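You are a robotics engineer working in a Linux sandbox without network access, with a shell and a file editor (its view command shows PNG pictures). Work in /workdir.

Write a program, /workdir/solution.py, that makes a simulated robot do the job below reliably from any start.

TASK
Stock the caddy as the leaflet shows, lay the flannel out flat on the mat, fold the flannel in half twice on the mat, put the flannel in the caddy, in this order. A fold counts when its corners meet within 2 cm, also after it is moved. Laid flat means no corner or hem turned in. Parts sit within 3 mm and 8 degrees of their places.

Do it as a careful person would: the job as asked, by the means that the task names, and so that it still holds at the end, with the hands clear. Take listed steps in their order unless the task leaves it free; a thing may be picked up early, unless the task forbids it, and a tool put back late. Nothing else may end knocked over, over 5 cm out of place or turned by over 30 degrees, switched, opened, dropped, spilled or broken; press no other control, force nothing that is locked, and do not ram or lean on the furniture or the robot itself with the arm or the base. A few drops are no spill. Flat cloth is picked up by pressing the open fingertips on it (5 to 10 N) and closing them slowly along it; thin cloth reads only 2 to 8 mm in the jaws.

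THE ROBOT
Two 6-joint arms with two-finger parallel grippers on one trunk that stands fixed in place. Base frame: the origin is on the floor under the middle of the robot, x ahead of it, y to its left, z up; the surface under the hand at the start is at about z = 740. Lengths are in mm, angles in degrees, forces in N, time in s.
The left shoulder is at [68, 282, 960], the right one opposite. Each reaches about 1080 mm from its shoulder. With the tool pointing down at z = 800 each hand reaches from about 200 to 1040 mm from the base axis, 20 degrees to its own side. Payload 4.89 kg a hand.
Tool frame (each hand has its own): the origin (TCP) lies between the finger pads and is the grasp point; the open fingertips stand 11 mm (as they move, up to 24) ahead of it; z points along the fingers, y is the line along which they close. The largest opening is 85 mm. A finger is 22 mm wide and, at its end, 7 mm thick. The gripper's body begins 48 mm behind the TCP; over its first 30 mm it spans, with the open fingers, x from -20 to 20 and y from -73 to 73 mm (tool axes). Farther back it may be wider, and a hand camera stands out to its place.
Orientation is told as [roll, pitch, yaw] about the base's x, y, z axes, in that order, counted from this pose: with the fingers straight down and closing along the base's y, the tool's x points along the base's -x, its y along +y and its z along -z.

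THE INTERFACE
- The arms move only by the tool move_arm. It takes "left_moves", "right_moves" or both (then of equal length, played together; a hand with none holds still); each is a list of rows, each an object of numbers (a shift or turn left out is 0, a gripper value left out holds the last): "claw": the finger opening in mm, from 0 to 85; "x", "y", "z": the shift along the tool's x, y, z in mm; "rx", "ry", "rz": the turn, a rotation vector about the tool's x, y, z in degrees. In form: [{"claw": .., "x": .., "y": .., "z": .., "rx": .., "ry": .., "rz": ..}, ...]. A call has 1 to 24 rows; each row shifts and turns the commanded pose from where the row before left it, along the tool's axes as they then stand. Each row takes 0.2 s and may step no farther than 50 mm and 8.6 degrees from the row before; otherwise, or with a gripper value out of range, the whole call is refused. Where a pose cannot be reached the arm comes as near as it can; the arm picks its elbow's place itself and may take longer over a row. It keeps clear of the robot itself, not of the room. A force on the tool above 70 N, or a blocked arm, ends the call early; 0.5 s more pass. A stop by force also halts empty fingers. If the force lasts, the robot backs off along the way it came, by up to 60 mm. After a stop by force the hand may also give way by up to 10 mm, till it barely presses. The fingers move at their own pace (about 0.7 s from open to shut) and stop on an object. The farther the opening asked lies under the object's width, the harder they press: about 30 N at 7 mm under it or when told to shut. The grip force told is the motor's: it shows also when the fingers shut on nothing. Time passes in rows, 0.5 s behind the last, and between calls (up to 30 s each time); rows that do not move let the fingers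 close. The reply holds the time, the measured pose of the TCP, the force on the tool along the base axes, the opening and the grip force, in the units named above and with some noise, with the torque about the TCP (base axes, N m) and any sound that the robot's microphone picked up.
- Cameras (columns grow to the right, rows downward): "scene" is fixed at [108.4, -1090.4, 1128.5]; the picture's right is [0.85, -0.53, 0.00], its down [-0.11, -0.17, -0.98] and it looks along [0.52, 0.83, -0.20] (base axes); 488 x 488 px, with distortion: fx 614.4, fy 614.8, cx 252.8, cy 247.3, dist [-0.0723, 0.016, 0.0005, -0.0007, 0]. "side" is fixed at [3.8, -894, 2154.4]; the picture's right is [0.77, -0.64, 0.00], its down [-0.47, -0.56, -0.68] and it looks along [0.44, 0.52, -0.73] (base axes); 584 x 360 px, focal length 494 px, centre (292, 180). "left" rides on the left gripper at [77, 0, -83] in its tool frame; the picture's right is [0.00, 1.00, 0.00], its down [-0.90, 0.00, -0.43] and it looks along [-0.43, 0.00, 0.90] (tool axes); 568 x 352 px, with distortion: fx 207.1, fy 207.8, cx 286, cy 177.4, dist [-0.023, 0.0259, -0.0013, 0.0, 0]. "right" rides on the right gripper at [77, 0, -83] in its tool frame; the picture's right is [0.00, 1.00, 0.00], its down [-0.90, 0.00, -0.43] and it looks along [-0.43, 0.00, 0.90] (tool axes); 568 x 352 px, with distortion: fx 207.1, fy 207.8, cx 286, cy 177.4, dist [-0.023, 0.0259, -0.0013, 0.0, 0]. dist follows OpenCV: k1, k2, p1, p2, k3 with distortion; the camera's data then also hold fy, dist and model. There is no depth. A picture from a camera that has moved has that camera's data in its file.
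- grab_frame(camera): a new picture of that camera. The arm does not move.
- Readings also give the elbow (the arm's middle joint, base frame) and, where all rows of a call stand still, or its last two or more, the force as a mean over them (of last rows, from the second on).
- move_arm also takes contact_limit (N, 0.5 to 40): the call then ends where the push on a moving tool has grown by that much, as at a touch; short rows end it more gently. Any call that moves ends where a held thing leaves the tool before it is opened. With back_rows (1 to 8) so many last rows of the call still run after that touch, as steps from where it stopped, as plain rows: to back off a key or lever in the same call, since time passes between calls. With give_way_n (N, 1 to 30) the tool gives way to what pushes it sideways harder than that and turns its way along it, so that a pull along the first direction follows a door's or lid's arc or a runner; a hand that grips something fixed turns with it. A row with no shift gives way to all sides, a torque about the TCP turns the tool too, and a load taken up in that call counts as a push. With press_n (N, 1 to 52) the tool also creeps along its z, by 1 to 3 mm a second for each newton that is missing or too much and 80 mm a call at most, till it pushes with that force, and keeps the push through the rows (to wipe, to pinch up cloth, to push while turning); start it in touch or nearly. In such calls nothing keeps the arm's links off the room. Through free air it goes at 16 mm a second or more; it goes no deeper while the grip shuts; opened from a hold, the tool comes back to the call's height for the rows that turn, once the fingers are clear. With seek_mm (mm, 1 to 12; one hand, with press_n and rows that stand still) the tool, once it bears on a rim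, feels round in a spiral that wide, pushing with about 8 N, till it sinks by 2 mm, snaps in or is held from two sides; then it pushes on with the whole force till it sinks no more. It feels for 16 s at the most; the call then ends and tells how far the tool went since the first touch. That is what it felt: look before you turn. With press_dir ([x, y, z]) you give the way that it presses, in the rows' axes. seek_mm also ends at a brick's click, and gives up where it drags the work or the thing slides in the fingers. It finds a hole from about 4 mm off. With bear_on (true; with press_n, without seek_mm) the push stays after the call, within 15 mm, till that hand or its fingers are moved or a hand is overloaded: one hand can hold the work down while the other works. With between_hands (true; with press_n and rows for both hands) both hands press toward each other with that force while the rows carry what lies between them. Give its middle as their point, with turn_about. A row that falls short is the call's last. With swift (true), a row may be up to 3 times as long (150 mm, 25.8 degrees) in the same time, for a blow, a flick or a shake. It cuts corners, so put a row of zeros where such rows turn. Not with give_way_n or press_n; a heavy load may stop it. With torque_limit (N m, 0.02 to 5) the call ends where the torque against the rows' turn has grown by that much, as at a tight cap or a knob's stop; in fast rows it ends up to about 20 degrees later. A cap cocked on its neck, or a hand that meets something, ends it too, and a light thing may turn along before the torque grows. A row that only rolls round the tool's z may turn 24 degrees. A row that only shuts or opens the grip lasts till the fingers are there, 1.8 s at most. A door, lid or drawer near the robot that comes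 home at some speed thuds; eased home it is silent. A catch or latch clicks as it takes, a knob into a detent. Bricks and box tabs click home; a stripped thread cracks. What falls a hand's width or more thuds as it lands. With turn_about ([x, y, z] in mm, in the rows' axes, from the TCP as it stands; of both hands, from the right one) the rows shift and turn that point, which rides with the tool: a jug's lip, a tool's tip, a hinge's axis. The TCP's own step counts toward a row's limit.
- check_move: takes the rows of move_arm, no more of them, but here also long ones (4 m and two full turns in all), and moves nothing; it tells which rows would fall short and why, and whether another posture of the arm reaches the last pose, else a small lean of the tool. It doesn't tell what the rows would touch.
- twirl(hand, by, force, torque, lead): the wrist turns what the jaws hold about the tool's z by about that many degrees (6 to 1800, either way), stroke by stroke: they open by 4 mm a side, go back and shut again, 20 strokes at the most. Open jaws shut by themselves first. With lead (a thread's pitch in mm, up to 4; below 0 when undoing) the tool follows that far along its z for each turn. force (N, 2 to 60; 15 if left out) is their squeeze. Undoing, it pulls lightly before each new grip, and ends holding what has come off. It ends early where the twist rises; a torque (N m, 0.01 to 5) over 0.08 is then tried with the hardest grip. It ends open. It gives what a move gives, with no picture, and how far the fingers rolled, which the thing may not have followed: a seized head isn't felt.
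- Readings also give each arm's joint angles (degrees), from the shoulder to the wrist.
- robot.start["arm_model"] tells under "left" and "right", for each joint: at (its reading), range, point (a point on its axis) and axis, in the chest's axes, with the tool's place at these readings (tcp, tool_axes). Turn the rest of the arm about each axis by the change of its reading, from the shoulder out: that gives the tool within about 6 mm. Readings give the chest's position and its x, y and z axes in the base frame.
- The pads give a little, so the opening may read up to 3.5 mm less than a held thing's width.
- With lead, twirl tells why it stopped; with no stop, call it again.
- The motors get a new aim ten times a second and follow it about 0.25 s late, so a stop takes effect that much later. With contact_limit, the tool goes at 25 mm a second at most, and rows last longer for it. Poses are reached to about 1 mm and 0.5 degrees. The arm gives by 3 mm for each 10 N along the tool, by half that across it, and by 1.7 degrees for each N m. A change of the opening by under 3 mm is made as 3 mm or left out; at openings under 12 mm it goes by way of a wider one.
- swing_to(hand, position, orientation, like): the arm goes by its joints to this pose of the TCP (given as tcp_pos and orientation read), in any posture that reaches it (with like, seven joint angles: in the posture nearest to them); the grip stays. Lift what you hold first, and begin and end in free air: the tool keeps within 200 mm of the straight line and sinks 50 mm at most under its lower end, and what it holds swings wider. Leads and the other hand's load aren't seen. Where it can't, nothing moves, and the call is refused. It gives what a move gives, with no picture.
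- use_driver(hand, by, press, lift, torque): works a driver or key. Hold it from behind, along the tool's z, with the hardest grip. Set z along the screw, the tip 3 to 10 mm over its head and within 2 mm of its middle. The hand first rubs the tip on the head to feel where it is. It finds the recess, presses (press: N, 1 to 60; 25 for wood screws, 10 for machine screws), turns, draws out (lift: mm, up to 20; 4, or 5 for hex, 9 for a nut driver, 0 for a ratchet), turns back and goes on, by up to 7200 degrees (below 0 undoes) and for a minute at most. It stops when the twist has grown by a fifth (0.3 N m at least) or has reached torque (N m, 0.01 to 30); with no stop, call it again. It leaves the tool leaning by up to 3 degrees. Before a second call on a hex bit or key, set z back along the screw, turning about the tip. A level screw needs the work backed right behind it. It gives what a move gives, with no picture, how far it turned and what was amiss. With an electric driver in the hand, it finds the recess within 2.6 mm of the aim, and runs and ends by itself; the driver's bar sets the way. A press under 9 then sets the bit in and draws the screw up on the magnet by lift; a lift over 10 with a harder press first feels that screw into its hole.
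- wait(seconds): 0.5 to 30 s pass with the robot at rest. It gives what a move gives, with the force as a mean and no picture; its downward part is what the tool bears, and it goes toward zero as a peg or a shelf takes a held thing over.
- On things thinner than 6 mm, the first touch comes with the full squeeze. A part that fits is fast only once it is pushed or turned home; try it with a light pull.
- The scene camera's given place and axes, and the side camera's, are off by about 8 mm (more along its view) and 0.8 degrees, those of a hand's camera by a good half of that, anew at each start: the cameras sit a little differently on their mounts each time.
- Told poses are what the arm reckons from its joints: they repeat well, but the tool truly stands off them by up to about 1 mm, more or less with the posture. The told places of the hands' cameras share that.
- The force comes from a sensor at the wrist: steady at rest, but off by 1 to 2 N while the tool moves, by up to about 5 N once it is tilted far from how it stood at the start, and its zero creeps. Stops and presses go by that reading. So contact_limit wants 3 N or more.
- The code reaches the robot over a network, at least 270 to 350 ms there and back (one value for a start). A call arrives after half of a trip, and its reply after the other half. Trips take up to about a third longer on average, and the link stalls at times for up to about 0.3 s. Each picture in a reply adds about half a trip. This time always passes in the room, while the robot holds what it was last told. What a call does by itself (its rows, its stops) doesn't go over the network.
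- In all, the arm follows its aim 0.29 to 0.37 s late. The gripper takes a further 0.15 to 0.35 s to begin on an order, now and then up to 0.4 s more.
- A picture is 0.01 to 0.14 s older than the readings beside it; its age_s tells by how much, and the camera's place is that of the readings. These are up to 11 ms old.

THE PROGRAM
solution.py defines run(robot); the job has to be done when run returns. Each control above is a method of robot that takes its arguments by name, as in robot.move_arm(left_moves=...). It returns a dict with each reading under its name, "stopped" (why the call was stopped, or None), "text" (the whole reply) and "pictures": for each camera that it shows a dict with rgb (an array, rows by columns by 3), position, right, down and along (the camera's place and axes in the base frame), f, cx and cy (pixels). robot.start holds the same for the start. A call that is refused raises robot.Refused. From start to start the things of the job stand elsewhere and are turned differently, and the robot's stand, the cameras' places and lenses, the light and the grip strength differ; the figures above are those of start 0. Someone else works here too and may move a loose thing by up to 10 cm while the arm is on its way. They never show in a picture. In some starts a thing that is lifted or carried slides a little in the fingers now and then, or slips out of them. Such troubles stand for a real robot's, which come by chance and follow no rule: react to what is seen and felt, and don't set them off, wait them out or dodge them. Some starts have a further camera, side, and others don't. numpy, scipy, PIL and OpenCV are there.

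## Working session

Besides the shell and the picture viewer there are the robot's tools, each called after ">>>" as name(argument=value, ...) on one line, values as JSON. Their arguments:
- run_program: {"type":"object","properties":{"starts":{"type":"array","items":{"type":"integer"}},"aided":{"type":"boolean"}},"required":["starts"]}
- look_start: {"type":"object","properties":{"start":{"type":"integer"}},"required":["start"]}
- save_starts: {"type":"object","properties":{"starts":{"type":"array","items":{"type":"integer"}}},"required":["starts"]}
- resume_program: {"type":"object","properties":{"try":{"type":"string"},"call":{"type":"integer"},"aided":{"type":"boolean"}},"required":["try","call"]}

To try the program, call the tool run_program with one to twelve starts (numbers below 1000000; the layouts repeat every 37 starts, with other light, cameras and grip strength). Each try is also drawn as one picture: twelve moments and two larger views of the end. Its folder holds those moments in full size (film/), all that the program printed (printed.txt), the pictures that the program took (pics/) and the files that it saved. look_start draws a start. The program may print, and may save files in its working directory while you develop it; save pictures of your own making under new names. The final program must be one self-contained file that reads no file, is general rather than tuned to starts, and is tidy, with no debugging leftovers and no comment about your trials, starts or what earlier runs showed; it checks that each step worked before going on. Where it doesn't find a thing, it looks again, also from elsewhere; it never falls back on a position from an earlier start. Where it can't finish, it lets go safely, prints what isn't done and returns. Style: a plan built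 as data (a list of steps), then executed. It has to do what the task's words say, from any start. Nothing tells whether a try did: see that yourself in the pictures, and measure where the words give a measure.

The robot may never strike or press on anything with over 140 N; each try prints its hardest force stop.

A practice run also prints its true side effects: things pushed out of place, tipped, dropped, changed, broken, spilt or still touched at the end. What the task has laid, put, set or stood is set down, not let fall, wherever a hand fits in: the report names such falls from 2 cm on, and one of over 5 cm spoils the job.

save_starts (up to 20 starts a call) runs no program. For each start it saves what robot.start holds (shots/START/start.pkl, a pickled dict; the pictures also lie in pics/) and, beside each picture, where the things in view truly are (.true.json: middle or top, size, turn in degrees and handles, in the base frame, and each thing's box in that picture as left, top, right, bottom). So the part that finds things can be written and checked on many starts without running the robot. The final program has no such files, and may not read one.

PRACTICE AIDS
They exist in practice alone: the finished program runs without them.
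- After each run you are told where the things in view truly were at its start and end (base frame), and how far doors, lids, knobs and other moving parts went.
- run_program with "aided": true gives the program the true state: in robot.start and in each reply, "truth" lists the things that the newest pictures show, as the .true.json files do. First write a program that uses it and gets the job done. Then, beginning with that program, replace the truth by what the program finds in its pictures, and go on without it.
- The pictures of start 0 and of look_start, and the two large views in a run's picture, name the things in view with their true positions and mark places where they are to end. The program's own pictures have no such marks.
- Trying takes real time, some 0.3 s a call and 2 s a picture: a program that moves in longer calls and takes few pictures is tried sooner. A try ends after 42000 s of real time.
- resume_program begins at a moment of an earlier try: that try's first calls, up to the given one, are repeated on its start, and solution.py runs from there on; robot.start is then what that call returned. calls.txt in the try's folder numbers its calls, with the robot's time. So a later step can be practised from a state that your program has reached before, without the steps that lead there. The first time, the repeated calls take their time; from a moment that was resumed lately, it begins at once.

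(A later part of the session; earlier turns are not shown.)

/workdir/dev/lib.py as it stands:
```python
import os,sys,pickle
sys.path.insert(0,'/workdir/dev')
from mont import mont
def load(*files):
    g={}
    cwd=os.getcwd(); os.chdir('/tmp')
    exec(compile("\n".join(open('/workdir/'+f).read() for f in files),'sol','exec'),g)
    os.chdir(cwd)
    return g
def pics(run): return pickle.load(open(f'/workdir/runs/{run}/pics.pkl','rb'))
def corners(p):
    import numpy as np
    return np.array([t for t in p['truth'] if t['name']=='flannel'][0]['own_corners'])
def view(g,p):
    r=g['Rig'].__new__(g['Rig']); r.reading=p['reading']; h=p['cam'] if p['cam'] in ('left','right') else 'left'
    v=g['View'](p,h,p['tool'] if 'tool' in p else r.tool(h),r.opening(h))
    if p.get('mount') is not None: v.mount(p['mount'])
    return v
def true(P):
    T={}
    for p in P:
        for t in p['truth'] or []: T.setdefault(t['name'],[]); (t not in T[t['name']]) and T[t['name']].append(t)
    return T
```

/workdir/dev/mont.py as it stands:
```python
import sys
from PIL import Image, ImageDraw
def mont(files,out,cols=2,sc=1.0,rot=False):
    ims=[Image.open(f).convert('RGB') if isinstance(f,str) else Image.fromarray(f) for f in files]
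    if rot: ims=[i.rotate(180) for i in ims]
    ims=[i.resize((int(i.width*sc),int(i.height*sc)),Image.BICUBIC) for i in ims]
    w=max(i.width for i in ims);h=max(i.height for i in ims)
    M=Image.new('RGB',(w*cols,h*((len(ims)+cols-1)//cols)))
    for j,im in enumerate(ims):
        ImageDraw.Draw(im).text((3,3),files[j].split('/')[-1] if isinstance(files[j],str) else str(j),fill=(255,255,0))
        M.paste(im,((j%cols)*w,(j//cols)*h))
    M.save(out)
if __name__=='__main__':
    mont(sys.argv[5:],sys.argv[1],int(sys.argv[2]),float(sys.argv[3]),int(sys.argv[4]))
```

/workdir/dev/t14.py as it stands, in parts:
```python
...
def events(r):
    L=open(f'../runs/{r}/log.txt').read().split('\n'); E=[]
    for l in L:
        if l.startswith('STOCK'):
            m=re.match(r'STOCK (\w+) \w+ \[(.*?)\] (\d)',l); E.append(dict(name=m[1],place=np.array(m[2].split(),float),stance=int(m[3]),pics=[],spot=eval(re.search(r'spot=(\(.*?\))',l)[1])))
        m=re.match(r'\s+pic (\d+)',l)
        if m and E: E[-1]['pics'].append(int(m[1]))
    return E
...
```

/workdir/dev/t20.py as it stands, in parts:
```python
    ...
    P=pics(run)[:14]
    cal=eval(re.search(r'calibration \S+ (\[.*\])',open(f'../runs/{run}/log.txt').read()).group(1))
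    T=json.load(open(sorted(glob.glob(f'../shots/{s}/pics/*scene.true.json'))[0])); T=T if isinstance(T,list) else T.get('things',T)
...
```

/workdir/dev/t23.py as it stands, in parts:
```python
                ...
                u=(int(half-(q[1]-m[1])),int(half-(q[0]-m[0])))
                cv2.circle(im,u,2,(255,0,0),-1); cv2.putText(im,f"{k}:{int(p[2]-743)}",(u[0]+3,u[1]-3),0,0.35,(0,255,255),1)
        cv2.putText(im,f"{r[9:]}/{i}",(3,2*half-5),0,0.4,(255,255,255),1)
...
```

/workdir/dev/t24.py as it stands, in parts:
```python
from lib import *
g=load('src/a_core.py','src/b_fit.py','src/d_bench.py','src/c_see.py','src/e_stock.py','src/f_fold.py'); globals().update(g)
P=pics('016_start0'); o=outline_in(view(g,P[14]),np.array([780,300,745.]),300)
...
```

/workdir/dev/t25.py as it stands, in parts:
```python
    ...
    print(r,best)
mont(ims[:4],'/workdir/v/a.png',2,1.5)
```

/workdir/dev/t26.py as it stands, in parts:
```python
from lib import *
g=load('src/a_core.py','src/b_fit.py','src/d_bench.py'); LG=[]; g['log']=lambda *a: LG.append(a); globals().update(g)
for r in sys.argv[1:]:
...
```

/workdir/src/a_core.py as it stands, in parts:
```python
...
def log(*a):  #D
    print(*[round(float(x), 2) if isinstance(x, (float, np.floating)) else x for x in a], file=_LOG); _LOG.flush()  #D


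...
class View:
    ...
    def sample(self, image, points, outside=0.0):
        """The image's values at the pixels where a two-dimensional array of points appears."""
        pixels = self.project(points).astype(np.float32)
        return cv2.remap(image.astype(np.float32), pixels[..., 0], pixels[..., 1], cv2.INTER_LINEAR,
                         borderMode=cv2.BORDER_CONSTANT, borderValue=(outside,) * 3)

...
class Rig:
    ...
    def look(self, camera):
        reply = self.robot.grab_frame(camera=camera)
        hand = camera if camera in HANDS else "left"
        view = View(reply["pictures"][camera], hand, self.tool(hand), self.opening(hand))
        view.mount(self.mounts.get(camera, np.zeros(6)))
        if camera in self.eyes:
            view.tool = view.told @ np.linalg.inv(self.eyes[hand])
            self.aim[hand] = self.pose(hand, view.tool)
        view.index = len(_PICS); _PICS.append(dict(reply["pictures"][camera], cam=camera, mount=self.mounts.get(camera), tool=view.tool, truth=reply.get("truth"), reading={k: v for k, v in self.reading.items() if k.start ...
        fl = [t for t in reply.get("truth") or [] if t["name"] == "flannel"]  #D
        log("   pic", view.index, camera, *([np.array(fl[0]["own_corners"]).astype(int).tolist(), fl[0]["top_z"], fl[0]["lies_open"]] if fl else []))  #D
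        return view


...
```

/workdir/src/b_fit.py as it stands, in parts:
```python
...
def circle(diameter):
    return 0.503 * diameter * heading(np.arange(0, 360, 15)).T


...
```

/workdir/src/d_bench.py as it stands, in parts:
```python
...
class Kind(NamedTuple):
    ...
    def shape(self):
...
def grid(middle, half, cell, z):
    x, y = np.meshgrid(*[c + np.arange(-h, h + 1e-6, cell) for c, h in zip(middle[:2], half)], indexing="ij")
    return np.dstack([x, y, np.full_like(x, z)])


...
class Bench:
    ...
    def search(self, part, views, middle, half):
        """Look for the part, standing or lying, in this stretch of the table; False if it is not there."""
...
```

>>> run_program(starts=[0,1,2,3,5,8,9,13,14,17,18,24], aided=true)

```text
start 0: the program ran to its end; ended at 161 s after 86 calls; force stops 2, the hardest at 81 N; side effects: none; picture: runs/018_start0/film.png
truly, at the start (base frame, mm): red compound stick middle [948.0, -148.0, 771.0], turned -65.0 degrees; green compound stick middle [664.0, -268.0, 771.0], turned -72.0 degrees; white compound stick middle [961.0, -320.0, 771.0], turned -30.0 degrees; felt drum middle [656.0, -342.0, 754.0], turned 177.0 degrees; felt drum middle [773.0, -389.0, 754.0], turned -153.0 degrees; polish pot middle [752.0, -249.0, 764.0], turned 49.0 degrees; flannel middle [728.0, 316.0, 763.0], its own corners [[791.0, 393.0, 751.0], [718.0, 330.0, 743.0], [642.0, 215.0, 743.0], [773.0, 291.0, 744.0]], 18% lying open; mat top [783.0, 305.0, 742.0], turned -90.0 degrees; caddy top [731.0, -40.0, 746.0], turned -90.0 degrees; polishing caddy middle [763.0, -40.0, 764.0], turned -90.0 degrees
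truly, at the end (base frame, mm): red compound stick middle [948.0, -148.0, 771.0], turned -65.0 degrees; green compound stick middle [664.0, -268.0, 771.0], turned -72.0 degrees; white compound stick middle [961.0, -320.0, 771.0], turned -30.0 degrees; felt drum middle [656.0, -342.0, 754.0], turned 177.0 degrees; felt drum middle [773.0, -389.0, 754.0], turned -153.0 degrees; polish pot middle [752.0, -249.0, 764.0], turned 49.0 degrees; flannel middle [802.0, 320.0, 753.0], its own corners [[889.0, 356.0, 746.0], [836.0, 301.0, 759.0], [694.0, 182.0, 752.0], [644.0, 278.0, 755.0]], 36% lying open; mat top [783.0, 305.0, 742.0], turned -90.0 degrees; caddy top [731.0, -40.0, 746.0], turned -90.0 degrees; polishing caddy middle [763.0, -40.0, 764.0], turned -90.0 degrees

start 1: the program ran to its end; ended at 214 s after 107 calls; force stops 0; side effects: none; picture: runs/018_start1/film.png
truly, at the start (base frame, mm): red compound stick middle [997.0, -211.0, 771.0], turned 40.0 degrees; green compound stick middle [843.0, -218.0, 771.0], turned 55.0 degrees; white compound stick middle [751.0, -326.0, 771.0], turned 105.0 degrees; felt drum middle [999.0, -302.0, 754.0], turned 20.0 degrees; felt drum middle [736.0, -191.0, 754.0], turned 3.0 degrees; polish pot middle [859.0, -400.0, 764.0], turned 156.0 degrees; flannel middle [847.0, 331.0, 765.0], its own corners [[851.0, 435.0, 763.0], [825.0, 343.0, 743.0], [818.0, 210.0, 743.0], [904.0, 341.0, 743.0]], 18% lying open; mat top [833.0, 305.0, 742.0], turned -90.0 degrees; caddy top [781.0, -40.0, 746.0], turned -90.0 degrees
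truly, at the end (base frame, mm): red compound stick middle [997.0, -211.0, 771.0], turned 40.0 degrees; green compound stick middle [843.0, -218.0, 771.0], turned 55.0 degrees; white compound stick middle [751.0, -326.0, 771.0], turned 105.0 degrees; felt drum middle [999.0, -302.0, 754.0], turned 20.0 degrees; felt drum middle [736.0, -191.0, 754.0], turned 3.0 degrees; polish pot middle [859.0, -400.0, 764.0], turned 156.0 degrees; flannel middle [792.0, 268.0, 753.0], its own corners [[666.0, 118.0, 749.0], [939.0, 165.0, 746.0], [933.0, 336.0, 751.0], [751.0, 309.0, 743.0]], 53% lying open; mat top [833.0, 305.0, 742.0], turned -90.0 degrees; caddy top [781.0, -40.0, 746.0], turned -90.0 degrees; polishing caddy middle [813.0, -40.0, 764.0], turned -90.0 degrees

start 2: the program ran to its end; ended at 155 s after 79 calls; force stops 0; side effects: none; picture: runs/018_start2/film.png
truly, at the start (base frame, mm): red compound stick middle [1005.0, -307.0, 771.0], turned -59.0 degrees; green compound stick middle [734.0, -372.0, 771.0], turned 17.0 degrees; white compound stick middle [723.0, -256.0, 771.0], turned 129.0 degrees; felt drum middle [756.0, -195.0, 754.0], turned 131.0 degrees; felt drum middle [864.0, -253.0, 754.0], turned -73.0 degrees; polish pot middle [860.0, -198.0, 764.0], turned 66.0 degrees; flannel middle [741.0, 347.0, 764.0], its own corners [[810.0, 418.0, 760.0], [731.0, 365.0, 743.0], [647.0, 274.0, 743.0], [788.0, 316.0, 743.0]], 18% lying open; mat top [783.0, 305.0, 742.0], turned -90.0 degrees; caddy top [731.0, -40.0, 746.0], turned -90.0 degrees
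truly, at the end (base frame, mm): red compound stick middle [1005.0, -307.0, 771.0], turned -59.0 degrees; green compound stick middle [734.0, -372.0, 771.0], turned 17.0 degrees; white compound stick middle [723.0, -256.0, 771.0], turned 129.0 degrees; felt drum middle [756.0, -195.0, 754.0], turned 131.0 degrees; felt drum middle [864.0, -253.0, 754.0], turned -73.0 degrees; polish pot middle [860.0, -198.0, 764.0], turned 66.0 degrees; flannel middle [826.0, 318.0, 753.0], its own corners [[757.0, 149.0, 753.0], [746.0, 219.0, 744.0], [840.0, 408.0, 752.0], [847.0, 412.0, 759.0]], 37% lying open; mat top [783.0, 305.0, 742.0], turned -90.0 degrees; caddy top [731.0, -40.0, 746.0], turned -90.0 degrees; polishing caddy middle [763.0, -40.0, 764.0], turned -90.0 degrees

start 3: the program ran to its end; ended at 292 s after 162 calls; force stops 1, the hardest at 78 N; side effects: pk flannel is still touched; picture: runs/018_start3/film.png
truly, at the start (base frame, mm): red compound stick middle [770.0, -435.0, 771.0], turned 160.0 degrees; green compound stick middle [851.0, -343.0, 771.0], turned 53.0 degrees; white compound stick middle [952.0, -244.0, 771.0], turned 60.0 degrees; felt drum middle [963.0, -360.0, 754.0], turned 2.0 degrees; felt drum middle [755.0, -335.0, 754.0], turned 123.0 degrees; polish pot middle [648.0, -392.0, 764.0], turned 54.0 degrees; flannel middle [764.0, 173.0, 764.0], its own corners [[806.0, 266.0, 753.0], [748.0, 191.0, 743.0], [727.0, 62.0, 743.0], [804.0, 160.0, 743.0]], 18% lying open; mat top [783.0, 205.0, 742.0], turned -90.0 degrees; caddy top [731.0, -140.0, 746.0], turned -90.0 degrees; polishing caddy middle [763.0, -140.0, 764.0], turned -90.0 degrees
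truly, at the end (base frame, mm): red compound stick middle [770.0, -435.0, 771.0], turned 160.0 degrees; green compound stick middle [851.0, -343.0, 771.0], turned 53.0 degrees; white compound stick middle [952.0, -244.0, 771.0], turned 60.0 degrees; felt drum middle [963.0, -360.0, 754.0], turned 2.0 degrees; felt drum middle [755.0, -335.0, 754.0], turned 123.0 degrees; polish pot middle [648.0, -392.0, 764.0], turned 54.0 degrees; flannel middle [852.0, 211.0, 754.0], its own corners [[943.0, 188.0, 750.0], [823.0, 259.0, 744.0], [857.0, 353.0, 747.0], [829.0, 122.0, 744.0]], 35% lying open; mat top [783.0, 205.0, 742.0], turned -90.0 degrees; caddy top [731.0, -140.0, 746.0], turned -90.0 degrees; polishing caddy middle [763.0, -140.0, 764.0], turned -90.0 degrees; caddy leaflet middle [1125.0, -123.0, 873.0], turned -83.0 degrees

start 5: the program ran to its end; ended at 271 s after 143 calls; force stops 0; side effects: none; picture: runs/018_start5/film.png
truly, at the start (base frame, mm): red compound stick middle [929.0, -338.0, 771.0], turned -156.0 degrees; green compound stick middle [868.0, -216.0, 771.0], turned -56.0 degrees; white compound stick middle [985.0, -230.0, 771.0], turned -13.0 degrees; felt drum middle [805.0, -299.0, 754.0], turned -82.0 degrees; felt drum middle [948.0, -98.0, 754.0], turned -110.0 degrees; polish pot middle [752.0, -233.0, 764.0], turned -27.0 degrees; flannel middle [751.0, 295.0, 764.0], its own corners [[819.0, 372.0, 752.0], [745.0, 318.0, 743.0], [708.0, 209.0, 743.0], [783.0, 252.0, 743.0]], 16% lying open; caddy top [731.0, -40.0, 746.0], turned -90.0 degrees; polishing caddy middle [763.0, -40.0, 764.0], turned -90.0 degrees
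truly, at the end (base frame, mm): red compound stick middle [929.0, -338.0, 771.0], turned -156.0 degrees; green compound stick middle [868.0, -216.0, 771.0], turned -56.0 degrees; white compound stick middle [985.0, -230.0, 771.0], turned -13.0 degrees; felt drum middle [805.0, -299.0, 754.0], turned -82.0 degrees; felt drum middle [948.0, -98.0, 754.0], turned -110.0 degrees; polish pot middle [752.0, -233.0, 764.0], turned -27.0 degrees; flannel middle [753.0, 201.0, 753.0], its own corners [[920.0, 201.0, 743.0], [866.0, 179.0, 750.0], [589.0, 119.0, 743.0], [830.0, 208.0, 743.0]], 31% lying open; mat top [783.0, 305.0, 742.0], turned -90.0 degrees; caddy top [731.0, -40.0, 746.0], turned -90.0 degrees; polishing caddy middle [763.0, -40.0, 764.0], turned -90.0 degrees

start 8: the program ran to its end; ended at 217 s after 107 calls; force stops 0; side effects: none; picture: runs/018_start8/film.png
truly, at the start (base frame, mm): red compound stick middle [827.0, -92.0, 771.0], turned -80.0 degrees; green compound stick middle [737.0, -181.0, 771.0], turned -111.0 degrees; white compound stick middle [885.0, -123.0, 771.0], turned 94.0 degrees; felt drum middle [794.0, -160.0, 754.0], turned 139.0 degrees; felt drum middle [881.0, -254.0, 754.0], turned 50.0 degrees; polish pot middle [786.0, -233.0, 764.0], turned -90.0 degrees; flannel middle [879.0, 391.0, 764.0], its own corners [[884.0, 495.0, 754.0], [864.0, 398.0, 743.0], [881.0, 261.0, 743.0], [936.0, 411.0, 743.0]], 18% lying open; mat top [833.0, 405.0, 742.0], turned -90.0 degrees; caddy top [781.0, 60.0, 746.0], turned -90.0 degrees; polishing caddy middle [813.0, 60.0, 764.0], turned -90.0 degrees
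truly, at the end (base frame, mm): red compound stick middle [827.0, -92.0, 771.0], turned -80.0 degrees; green compound stick middle [737.0, -181.0, 771.0], turned -111.0 degrees; white compound stick middle [885.0, -123.0, 771.0], turned 94.0 degrees; felt drum middle [794.0, -160.0, 754.0], turned 139.0 degrees; felt drum middle [881.0, -254.0, 754.0], turned 50.0 degrees; polish pot middle [786.0, -233.0, 764.0], turned -90.0 degrees; flannel middle [750.0, 381.0, 756.0], its own corners [[653.0, 218.0, 744.0], [878.0, 365.0, 743.0], [835.0, 393.0, 743.0], [817.0, 392.0, 753.0]], 34% lying open; mat top [833.0, 405.0, 742.0], turned -90.0 degrees; caddy top [781.0, 60.0, 746.0], turned -90.0 degrees; polishing caddy middle [813.0, 60.0, 764.0], turned -90.0 degrees

start 9: the program ran to its end; ended at 182 s after 97 calls; force stops 2, the hardest at 101 N; side effects: pk flannel is still touched; picture: runs/018_start9/film.png
truly, at the start (base frame, mm): red compound stick middle [921.0, -438.0, 771.0], turned -146.0 degrees; green compound stick middle [688.0, -306.0, 771.0], turned 128.0 degrees; white compound stick middle [955.0, -204.0, 771.0], turned 38.0 degrees; felt drum middle [917.0, -354.0, 754.0], turned 142.0 degrees; felt drum middle [679.0, -389.0, 754.0], turned 121.0 degrees; polish pot middle [836.0, -314.0, 764.0], turned 171.0 degrees; flannel middle [820.0, 276.0, 765.0], its own corners [[840.0, 364.0, 758.0], [801.0, 284.0, 743.0], [810.0, 167.0, 743.0], [872.0, 275.0, 750.0]], 16% lying open; mat top [783.0, 205.0, 742.0], turned -90.0 degrees; caddy top [731.0, -140.0, 746.0], turned -90.0 degrees
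truly, at the end (base frame, mm): red compound stick middle [921.0, -438.0, 771.0], turned -146.0 degrees; green compound stick middle [688.0, -306.0, 771.0], turned 128.0 degrees; white compound stick middle [955.0, -204.0, 771.0], turned 38.0 degrees; felt drum middle [917.0, -354.0, 754.0], turned 142.0 degrees; felt drum middle [679.0, -389.0, 754.0], turned 121.0 degrees; polish pot middle [836.0, -314.0, 764.0], turned 171.0 degrees; flannel middle [786.0, 223.0, 757.0], its own corners [[679.0, 148.0, 743.0], [697.0, 93.0, 759.0], [921.0, 224.0, 753.0], [849.0, 267.0, 743.0]], 30% lying open; mat top [783.0, 205.0, 742.0], turned -90.0 degrees; caddy top [731.0, -140.0, 746.0], turned -90.0 degrees; polishing caddy middle [763.0, -140.0, 764.0], turned -90.0 degrees

start 13: the program ran to its end; ended at 211 s after 103 calls; force stops 0; side effects: none; picture: runs/018_start13/film.png
truly, at the start (base frame, mm): red compound stick middle [728.0, -344.0, 771.0], turned 120.0 degrees; green compound stick middle [821.0, -240.0, 771.0], turned -169.0 degrees; white compound stick middle [813.0, -306.0, 771.0], turned -45.0 degrees; felt drum middle [750.0, -292.0, 754.0], turned -152.0 degrees; felt drum middle [724.0, -241.0, 754.0], turned 147.0 degrees; polish pot middle [895.0, -310.0, 764.0], turned 167.0 degrees; flannel middle [843.0, 294.0, 766.0], its own corners [[904.0, 370.0, 755.0], [834.0, 307.0, 743.0], [782.0, 199.0, 743.0], [887.0, 265.0, 743.0]], 17% lying open; mat top [833.0, 255.0, 742.0], turned -90.0 degrees; caddy top [781.0, -90.0, 746.0], turned -90.0 degrees; polishing caddy middle [813.0, -90.0, 764.0], turned -90.0 degrees
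truly, at the end (base frame, mm): red compound stick middle [728.0, -344.0, 771.0], turned 120.0 degrees; green compound stick middle [821.0, -240.0, 771.0], turned -169.0 degrees; white compound stick middle [813.0, -306.0, 771.0], turned -45.0 degrees; felt drum middle [750.0, -292.0, 754.0], turned -152.0 degrees; felt drum middle [724.0, -241.0, 754.0], turned 147.0 degrees; polish pot middle [895.0, -310.0, 764.0], turned 167.0 degrees; flannel middle [786.0, 236.0, 749.0], its own corners [[655.0, 76.0, 743.0], [944.0, 125.0, 743.0], [873.0, 372.0, 743.0], [646.0, 329.0, 743.0]], 73% lying open; mat top [833.0, 255.0, 742.0], turned -90.0 degrees; caddy top [781.0, -90.0, 746.0], turned -90.0 degrees; polishing caddy middle [813.0, -90.0, 764.0], turned -90.0 degrees

start 14: the program ran to its end; ended at 233 s after 117 calls; force stops 0; side effects: none; picture: runs/018_start14/film.png
truly, at the start (base frame, mm): red compound stick middle [765.0, -190.0, 771.0], turned 119.0 degrees; green compound stick middle [936.0, -215.0, 771.0], turned 173.0 degrees; white compound stick middle [850.0, -142.0, 771.0], turned -179.0 degrees; felt drum middle [709.0, -111.0, 754.0], turned -52.0 degrees; felt drum middle [964.0, 49.0, 754.0], turned -66.0 degrees; polish pot middle [636.0, -166.0, 764.0], turned -57.0 degrees; flannel middle [760.0, 459.0, 763.0], its own corners [[814.0, 535.0, 763.0], [750.0, 480.0, 743.0], [666.0, 360.0, 743.0], [806.0, 437.0, 743.0]], 19% lying open; mat top [783.0, 405.0, 742.0], turned -90.0 degrees; caddy top [731.0, 60.0, 746.0], turned -90.0 degrees; polishing caddy middle [763.0, 60.0, 764.0], turned -90.0 degrees
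truly, at the end (base frame, mm): red compound stick middle [765.0, -190.0, 771.0], turned 119.0 degrees; green compound stick middle [936.0, -215.0, 771.0], turned 173.0 degrees; white compound stick middle [850.0, -142.0, 771.0], turned -179.0 degrees; felt drum middle [709.0, -111.0, 754.0], turned -52.0 degrees; felt drum middle [964.0, 49.0, 754.0], turned -66.0 degrees; polish pot middle [636.0, -166.0, 764.0], turned -57.0 degrees; flannel middle [718.0, 344.0, 754.0], its own corners [[602.0, 223.0, 743.0], [596.0, 421.0, 743.0], [740.0, 446.0, 749.0], [780.0, 277.0, 743.0]], 49% lying open; mat top [783.0, 405.0, 742.0], turned -90.0 degrees; caddy top [731.0, 60.0, 746.0], turned -90.0 degrees; polishing caddy middle [763.0, 60.0, 764.0], turned -90.0 degrees

start 17: the program ran to its end; ended at 225 s after 107 calls; force stops 0; side effects: none; picture: runs/018_start17/film.png
truly, at the start (base frame, mm): red compound stick middle [915.0, -233.0, 771.0], turned -47.0 degrees; green compound stick middle [941.0, -120.0, 771.0], turned -7.0 degrees; white compound stick middle [964.0, -201.0, 771.0], turned 176.0 degrees; felt drum middle [956.0, -315.0, 754.0], turned 154.0 degrees; felt drum middle [738.0, -180.0, 754.0], turned 40.0 degrees; polish pot middle [765.0, -258.0, 764.0], turned -149.0 degrees; flannel middle [792.0, 319.0, 765.0], its own corners [[824.0, 407.0, 750.0], [771.0, 324.0, 743.0], [766.0, 214.0, 743.0], [836.0, 295.0, 743.0]], 17% lying open; mat top [783.0, 355.0, 742.0], turned -90.0 degrees; caddy top [731.0, 10.0, 746.0], turned -90.0 degrees; polishing caddy middle [763.0, 10.0, 764.0], turned -90.0 degrees
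truly, at the end (base frame, mm): red compound stick middle [915.0, -233.0, 771.0], turned -47.0 degrees; green compound stick middle [941.0, -120.0, 771.0], turned -7.0 degrees; white compound stick middle [964.0, -201.0, 771.0], turned 176.0 degrees; felt drum middle [956.0, -315.0, 754.0], turned 154.0 degrees; felt drum middle [738.0, -180.0, 754.0], turned 40.0 degrees; polish pot middle [765.0, -258.0, 764.0], turned -149.0 degrees; flannel middle [747.0, 267.0, 748.0], its own corners [[611.0, 169.0, 743.0], [640.0, 276.0, 746.0], [893.0, 279.0, 745.0], [899.0, 156.0, 751.0]], 52% lying open; mat top [783.0, 355.0, 742.0], turned -90.0 degrees; caddy top [731.0, 10.0, 746.0], turned -90.0 degrees; polishing caddy middle [763.0, 10.0, 764.0], turned -90.0 degrees

start 18: the program ran to its end; ended at 195 s after 98 calls; force stops 0; side effects: none; picture: runs/018_start18/film.png
truly, at the start (base frame, mm): red compound stick middle [763.0, -241.0, 771.0], turned -103.0 degrees; green compound stick middle [708.0, -303.0, 771.0], turned 13.0 degrees; white compound stick middle [628.0, -296.0, 771.0], turned -71.0 degrees; felt drum middle [993.0, -384.0, 754.0], turned 86.0 degrees; felt drum middle [848.0, -303.0, 754.0], turned -101.0 degrees; polish pot middle [972.0, -188.0, 764.0], turned 96.0 degrees; flannel middle [813.0, 308.0, 763.0], its own corners [[884.0, 381.0, 751.0], [803.0, 327.0, 743.0], [726.0, 231.0, 743.0], [853.0, 276.0, 743.0]], 18% lying open; mat top [783.0, 255.0, 742.0], turned -90.0 degrees; caddy top [731.0, -90.0, 746.0], turned -90.0 degrees; polishing caddy middle [763.0, -90.0, 764.0], turned -90.0 degrees
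truly, at the end (base frame, mm): red compound stick middle [763.0, -241.0, 771.0], turned -103.0 degrees; green compound stick middle [708.0, -303.0, 771.0], turned 13.0 degrees; white compound stick middle [628.0, -296.0, 771.0], turned -71.0 degrees; felt drum middle [993.0, -384.0, 754.0], turned 86.0 degrees; felt drum middle [848.0, -303.0, 754.0], turned -101.0 degrees; polish pot middle [972.0, -188.0, 764.0], turned 96.0 degrees; flannel middle [721.0, 174.0, 755.0], its own corners [[612.0, 72.0, 743.0], [625.0, 81.0, 757.0], [796.0, 223.0, 744.0], [703.0, 254.0, 743.0]], 29% lying open; mat top [783.0, 255.0, 742.0], turned -90.0 degrees; caddy top [731.0, -90.0, 746.0], turned -90.0 degrees; polishing caddy middle [763.0, -90.0, 764.0], turned -90.0 degrees

start 24: the program ran to its end; ended at 187 s after 91 calls; force stops 0; side effects: none; picture: runs/018_start24/film.png
truly, at the start (base frame, mm): red compound stick middle [857.0, -243.0, 771.0], turned 178.0 degrees; green compound stick middle [985.0, -216.0, 771.0], turned -163.0 degrees; white compound stick middle [995.0, -71.0, 771.0], turned 4.0 degrees; felt drum middle [766.0, -332.0, 754.0], turned -168.0 degrees; felt drum middle [796.0, -154.0, 754.0], turned -103.0 degrees; polish pot middle [683.0, -181.0, 764.0], turned 125.0 degrees; flannel middle [881.0, 305.0, 766.0], its own corners [[908.0, 401.0, 755.0], [866.0, 321.0, 743.0], [844.0, 182.0, 743.0], [934.0, 304.0, 743.0]], 18% lying open; mat top [833.0, 355.0, 742.0], turned -90.0 degrees; caddy top [781.0, 10.0, 746.0], turned -90.0 degrees; polishing caddy middle [813.0, 10.0, 764.0], turned -90.0 degrees
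truly, at the end (base frame, mm): red compound stick middle [857.0, -243.0, 771.0], turned 178.0 degrees; green compound stick middle [985.0, -216.0, 771.0], turned -163.0 degrees; white compound stick middle [995.0, -71.0, 771.0], turned 4.0 degrees; felt drum middle [766.0, -332.0, 754.0], turned -168.0 degrees; felt drum middle [796.0, -154.0, 754.0], turned -103.0 degrees; polish pot middle [683.0, -181.0, 764.0], turned 125.0 degrees; flannel middle [739.0, 300.0, 754.0], its own corners [[639.0, 158.0, 743.0], [783.0, 265.0, 745.0], [803.0, 466.0, 743.0], [607.0, 370.0, 749.0]], 46% lying open; mat top [833.0, 355.0, 742.0], turned -90.0 degrees; caddy top [781.0, 10.0, 746.0], turned -90.0 degrees; polishing caddy middle [813.0, 10.0, 764.0], turned -90.0 degrees
```

```bash
cd /workdir; cat > dev/lc.sh <<'E'
#!/bin/bash
# compact cloth log
awk '/^OVERVIEW/{ov=1;next} /^   pic/{ if(ov||$3=="scene"){print "  ",$2,substr($3,1,1),$NF; ov=0}; next} /^   t /{ if($0 ~ /press_n/){n=split($0,a," "); printf "   t%s %s %s\n",$2,a[n-1],a[n]} if ($0 ~ /force|block|left the/) print; next} /^(PINCH|CORNER|HEMS|END|STRETCH|LAY|FLAT|MISHAP|LOST|GOALS|FOLDED|STOW|   ASTRAY)/' runs/$1/log.txt | sed 's/np.float64//g' | cut -c1-${2:-130} | tr '\n' '|' | sed 's/|OVER/\nOVER/g; s/|END/\nEND/g; s/|MISHAP/\nMISHAP/g; s/  */ /g'; echo
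E
chmod +x dev/lc.sh; for s in 0 1 2 3; do echo "== $s"; dev/lc.sh 018_start$s; done
```

```text
== 0
 14 l 0.18|PINCH left [647. 212.6] [644.2 214.6] 32.42 0.0| t46.2 o6.1 g5.6| 17 s 0.1| ASTRAY left [904.3 415. 791.1 0. 0. 32.4] ["left joints allow a turn about the tool's z of: [190.0, -150.0]"]| 18 l 0.34|CORNER [683.5 244. ] 68.54 102.88 910.86|HEMS [51, 22]
END 90.0 [658. 287.6] 50.52
MISHAP run:1471 < spread:1387| 19 l 0.34|PINCH left [681. 245.6] [684. 242.1] 56.5 0.0| t84.2 o4.3 g3.6| 22 s 0.14| 23 l 0.31|CORNER [670.3 264.2] 24.93 88.06 916.85|HEMS [63, 46]
END 90.0 [692. 323.6] 63.3
MISHAP run:1471 < spread:1387| 24 l 0.31|PINCH left [922. 448.6] [924.6 446.1] -129.44 0.0| t117.9 o8.6 g21.1| 27 s 0.1| 28 l 0.36|CORNER [698.6 184. ] 23.32 76.77 878.98|HEMS [71, 37]
END 90.0 [719. 251.6] 70.69| ASTRAY right [715.1 191.1 831.8 0. 0. 23.3] ['right hand out of reach, approached as far as the arm can: row 9 (row 9: t|PINCH right [698.6 184. ] [698.1 186.5] 23.32 0.0| ASTRAY right [714.6 193.6 766.8 0. 0. 23.3] ['right hand out of reach, approached as far as the arm can: row 1 (row 1: t| t143.9 o50.4 g0.0| t 150.0 w 5 n 10 stopped in row 10 (right hand): the force on the tool passed its limit at 81 N (the readings are from after t|PINCH left [719. 251.6] [686.5 260.6] -61.81 0.0| t 152.2 w 3 n 6 stopped in row 5 (right hand): the force on the tool passed its limit at 76 N (the readings are from after the| t155.5 o0.0 g24.6|LOST None
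MISHAP run:1471 < spread:1388 < take_hem:1295 < pinch:1285 < carry:1262| ASTRAY right [710.7 190.6 970.4 16. 15.1 23.3] ["left joints allow a turn about the tool's z of: [110.0, -230.0]", "right j|
== 1
 14 l 0.18|PINCH left [852.5 204.7] [855.8 204.2] 115.22 0.0| t55.0 o4.0 g3.7| 17 s 0.11| 18 l 0.31|CORNER [690.3 280.9] 16.73 93.42 942.66
MISHAP run:1471 < spread:1380 < corner_at_home:1369| 19 l 0.31|PINCH left [686.5 282.7] [690.3 285.9] 19.4 0.0| t92.9 o5.3 g5.8| 22 s 0.12| ASTRAY left [953.1 414.8 791.1 0. 0. 19.2] ["left joints allow a turn about the tool's z of: [180.0, -160.0]"]| 23 l 0.35|CORNER [734.1 229.1] 42.8 90.0 935.77
MISHAP run:1471 < spread:1380 < corner_at_home:1369| 24 l 0.35|PINCH left [732.5 228.7] [733.5 230.4] 42.31 0.0| t127.3 o2.5 g29.7| 27 s 0.09| 28 l 0.29|CORNER [747.3 130.3] 36.27 85.7 880.45|HEMS [118, 37]
END 90.0 [762.5 247.7] 118.43|PINCH right [747.3 130.3] [745.9 130.6] 36.27 0.0| t155.1 o2.5 g29.8|PINCH left [762.5 247.7] [783.3 273.2] -52.39 0.0| t172.5 o4.0 g4.3|STRETCH 171.56 [0.0, -0.1, -0.0, -0.2, 0.0, -0.2, -0.0, -0.2, 0.0, 0.1, 0.0, 0.3]| 33 s 0.11| 34 s 0.11|LAY 90.0 171.56 302.0 {'left': (23.999999999999996), 'right': (58.0)}| 37 l 0.53|FLAT? 0.57 [275.4 202.8 247.2 195.1] 39.43|CORNER [664.1 121.1] 64.69 41.82 811.04
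END 0.0 [693.5 149.7] 41.02
MISHAP run:1471 < spread:1387|
== 2
 14 l 0.18|PINCH left [649.5 272.4] [647.3 273.9] 19.13 0.0| t48.5 o3.1 g23.5| 17 s 0.11| 18 l 0.31|CORNER [738.1 240.8] 73.98 98.4 946.76
MISHAP run:1471 < spread:1380 < corner_at_home:1369| 19 l 0.31|PINCH left [963.5 435.4] [963.7 432.1] -163.99 0.0| t83.6 o4.0 g23.5| ASTRAY left [ 592.1 104.2 1206.1 0. 0. 15.7] ["left joints allow a turn about the tool's z of: [210.0, -140.0]"]| 22 s 0.07| 23 l 0.37|CORNER [720.8 183.2] 65.07 88.06 894.74|HEMS [63, 86]
END 0.0 [802.5 210.4] 86.08| ASTRAY right [728.4 199.5 831.8 0. 0. 65.1] ['right hand out of reach, approached as far as the arm can: row 8 (row 8: t|PINCH right [720.8 183.2] [722.5 181.5] 65.07 0.0| ASTRAY right [730.1 197.9 766.8 0. 0. 65.1] ['right hand out of reach, approached as far as the arm can: row 1 (row 1: t| t111.1 o0.0 g17.3|LOST None
MISHAP run:1471 < spread:1388 < take_hem:1292 < pinch:1285 < carry:1262| ASTRAY right [722.1 180.6 974.2 -0.1 -0.1 62.3] ['right hand out of reach, approached as far as the arm can: row 2 (row 2: j| 26 l 0.37|PINCH left [893.5 445.4] [890.5 447.1] -102.3 0.0| t133.0 o4.4 g24.3| 29 s 0.07| ASTRAY left [902.6 416. 861.1 0. 0. 78.1] ["left joints allow a turn about the tool's z of: [240.0, -100.0]"]| 30 l 0.37|CORNER [758.1 149.8] 57.98 85.82 901.06|HEMS [65, 56]
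END 90.0 [745.5 213.4] 64.89
MISHAP run:1471 < spread:1387|
== 3
 14 l 0.18|PINCH left [779.2 54.5] [784. 54.5] 111.64 0.0| t45.7 o3.6 g41.5| 17 s 0.1| 18 l 0.22|CORNER [706.9 170.5] 63.1 88.01 875.92|HEMS [81, 167]
END 0.0 [844.2 265.5] 166.89| ASTRAY right [715.1 186.6 831.8 0. 0. 63.1] ['right hand out of reach, approached as far as the arm can: row 7 (row 7: t|PINCH right [706.9 170.5] [716.9 169.1] 63.1 0.0| ASTRAY right [725.1 185.2 766.8 0. 0. 63.1] ['right hand out of reach, approached as far as the arm can: row 1 (row 1: t| t72.8 o0.0 g31.1|LOST None
MISHAP run:1471 < spread:1388 < take_hem:1292 < pinch:1285 < carry:1262| 21 l 0.22|PINCH left [916.2 355.5] [913.6 351. ] -146.85 0.0| t91.4 o9.2 g41.0| 24 s 0.1| 25 l 0.28|CORNER [698.7 103.9] 66.04 90.0 826.06|HEMS [91, 50]
END 90.0 [671.2 190.5] 90.91| ASTRAY right [706. 120.3 831.8 0. 0. 66. ] ['right hand out of reach, approached as far as the arm can: row 6 (row 6: t|PINCH right [698.7 103.9] [697.9 101.5] 66.04 0.0| ASTRAY right [705.2 117.9 766.8 0. 0. 66. ] ['right hand out of reach, approached as far as the arm can: row 1 (row 1: t| t117.6 o50.0 g0.0| t 123.0 w 4 n 7 stopped in row 7 (left hand): the force on the tool passed its limit at 78 N (the readings are from after the |PINCH left [671.2 190.5] [673.4 196.1] -27.36 0.0| ASTRAY left [689.3 187.8 766.8 0. 0. -27.4] ["left joints allow a turn about the tool's z of: [150.0, -190.0]"]| t130.5 o3.2 g41.7| ASTRAY right [ 817.6 30.8 1111.2 27.5 16.4 44.8] ["left joints allow a turn about the tool's z of: [130.0, -210.0]", "r|STRETCH 205.66 [0.0, 0.1, 0.5, 0.3, 0.4, 0.2, 0.1, -0.1, 0.3, 0.3, 0.0, 0.6]| 30 s 0.12| 31 s 0.12|LAY 90.0 205.66 302.0 {'left': (16.0), 'right': (31.999999999999996)}| 34 l 0.44|FLAT? 0.48 [259.7 181. 306.9 78.3] 62.99|CORNER [641. 189.6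] 40.93 151.26 842.16
END 0.0 [685.2 157.5] 54.61
MISHAP run:1471 < spread:1387| 35 l 0.44|PINCH left [606.2 257.5] [615.6 251.2] -35.87 0.0| t188.4 o4.8 g9.2| 38 s 0.1| 39 l 0.33|CORNER [718. 139.5] 49.37 81.25 863.68|HEMS [37, 78]
END 0.0 [796.2 144.5] 78.36| ASTRAY right [729.7 153.2 831.8 0. 0. 49.4] ['right hand out of reach, approached as far as the arm can: row 6 (row 6: t|PINCH right [718. 139.5] [715.6 139.4] 49.37 0.0| ASTRAY right [727.3 153. 766.8 0. 0. 49.4] ['right hand out of reach, approached as far as the arm can: row 1 (row 1: t| t213.4 o50.0 g0.0|PINCH left [796.2 144.5] [822.7 124. ] 138.66 0.0| t227.9 o1.6 g41.8|STRETCH 229.11 [0.0, 0.0, 0.1, -0.0, 0.1, 0.1, 0.3, 0.0, 0.2, 0.1, 0.3, 0.7]| 44 s 0.14| 45 s 0.13|LAY 0.0 229.11 302.0 {'left': (0.0), 'right': (36.0)}| 48 l 0.36|FLAT? 0.38 [ 22.1 304.1 177.4 272. ] 40.57|CORNER [835.9 45.7] 82.26 95.95 904.97
END 90.0 [790.2 107.5] 76.88| ASTRAY right [838.3 62.8 831.8 0.3 2. 82.3] ['right hand out of reach, approached as far as the arm can: row 8 (row 8: j|PINCH right [835.9 45.7] [851.9 44.9] 82.26 6.0| t280.1 o2.8 g17.4| ASTRAY left [808. 104.8 831.8 0. 0. -8.5] ['left hand out of reach, approached as far as the arm can: row 4 (row 4: the|PINCH left [790.2 107.5] [792.8 124.8] -8.46 0.0| ASTRAY left [810.6 122.2 766.8 0. 0. -8.5] ['left hand out of reach, approached as far as the arm can: row 1 (row 1: the| t290.6 o0.0 g30.8|LOST None
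MISHAP run:1471 < spread:1388 < take_hem:1295 < pinch:1285 < carry:1262|
```

```bash
cd /workdir; grep -h "ASTRAY right" runs/018_start0/log.txt | head -1 | cut -c1-400; cat > dev/ovs.py <<'E'
# top views of the overview pictures: ovs.py cols half scale runs...
from lib import *
import numpy as np, cv2, re
g=load('src/a_core.py','src/b_fit.py','src/d_bench.py','src/c_see.py'); globals().update(g)
ims=[]; half=int(sys.argv[2]); sc=float(sys.argv[3])
for a in sys.argv[4:]:
    r,*sel=a.split(':'); P=pics(r); L=open(f'../runs/{r}/log.txt').read().split('\n')
    cal=eval(re.search(r'calibration \S+ (\[.*\])','\n'.join(L)).group(1)); m=np.array(cal[12:14])+[-20,-20]
    I=[int(L[k+1].split()[1]) for k,l in enumerate(L) if l.startswith('OVERVIEW')]
    I=eval('I['+sel[0].replace('~',':')+']') if sel else I[1:]
    for i in np.atleast_1d(I):
        v=view(g,P[i]); pts=grid(m,(half,half),1/sc,745.)
        im=v.sample(v.rgb,pts)[::-1,::-1]
        im=np.ascontiguousarray(np.clip(im*230/np.percentile(im[...,0],97),0,255).astype(np.uint8))
        px=lambda q:(int(sc*(half-(q[1]-m[1]))),int(sc*(half-(q[0]-m[0]))))
        fl=[t for t in P[i]['truth'] or [] if t['name']=='flannel']
        if fl:
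            for k,p in enumerate(np.array(fl[0]['own_corners'])):
                u=px(v.position+(p-v.position)*(745-v.position[2])/(p[2]-v.position[2]))
                cv2.circle(im,u,2,(255,0,0),-1); cv2.putText(im,f"{k}:{int(p[2]-743)}",(u[0]+3,u[1]-3),0,0.35,(0,255,255),1)
        k0=[k for k,l in enumerate(L) if l.startswith(f'   pic {i} ')][0]
        for l in L[k0+1:]:
            if l.startswith('OVERVIEW'): break
            if l.startswith('PINCH'):
                q=np.array(re.findall(r'\[(.*?)\]',l)[1].split(),float); cv2.circle(im,px(q),6,(0,0,255) if 'left' in l else (0,160,0),1)
        cv2.putText(im,f"{r[9:]}/{i} {fl[0]['lies_open'] if fl else ''}",(3,im.shape[0]-5),0,0.4,(255,255,255),1)
        ims.append(im)
mont(ims,'/workdir/v/a.png',int(sys.argv[1]),1.0)
E
cd dev; python ovs.py 7 215 0.5 018_start{0,1,2,3,5,8,9,13,14,17,18,24}
```

```text
   ASTRAY right [715.1 191.1 831.8   0.    0.   23.3] ['right hand out of reach, approached as far as the arm can: row 9 (row 9: the arm would meet the other arm; short by 23.0 mm and 0.0 degrees)', "right joints allow a turn about the tool's z of: [160.0, -180.0]"]
```

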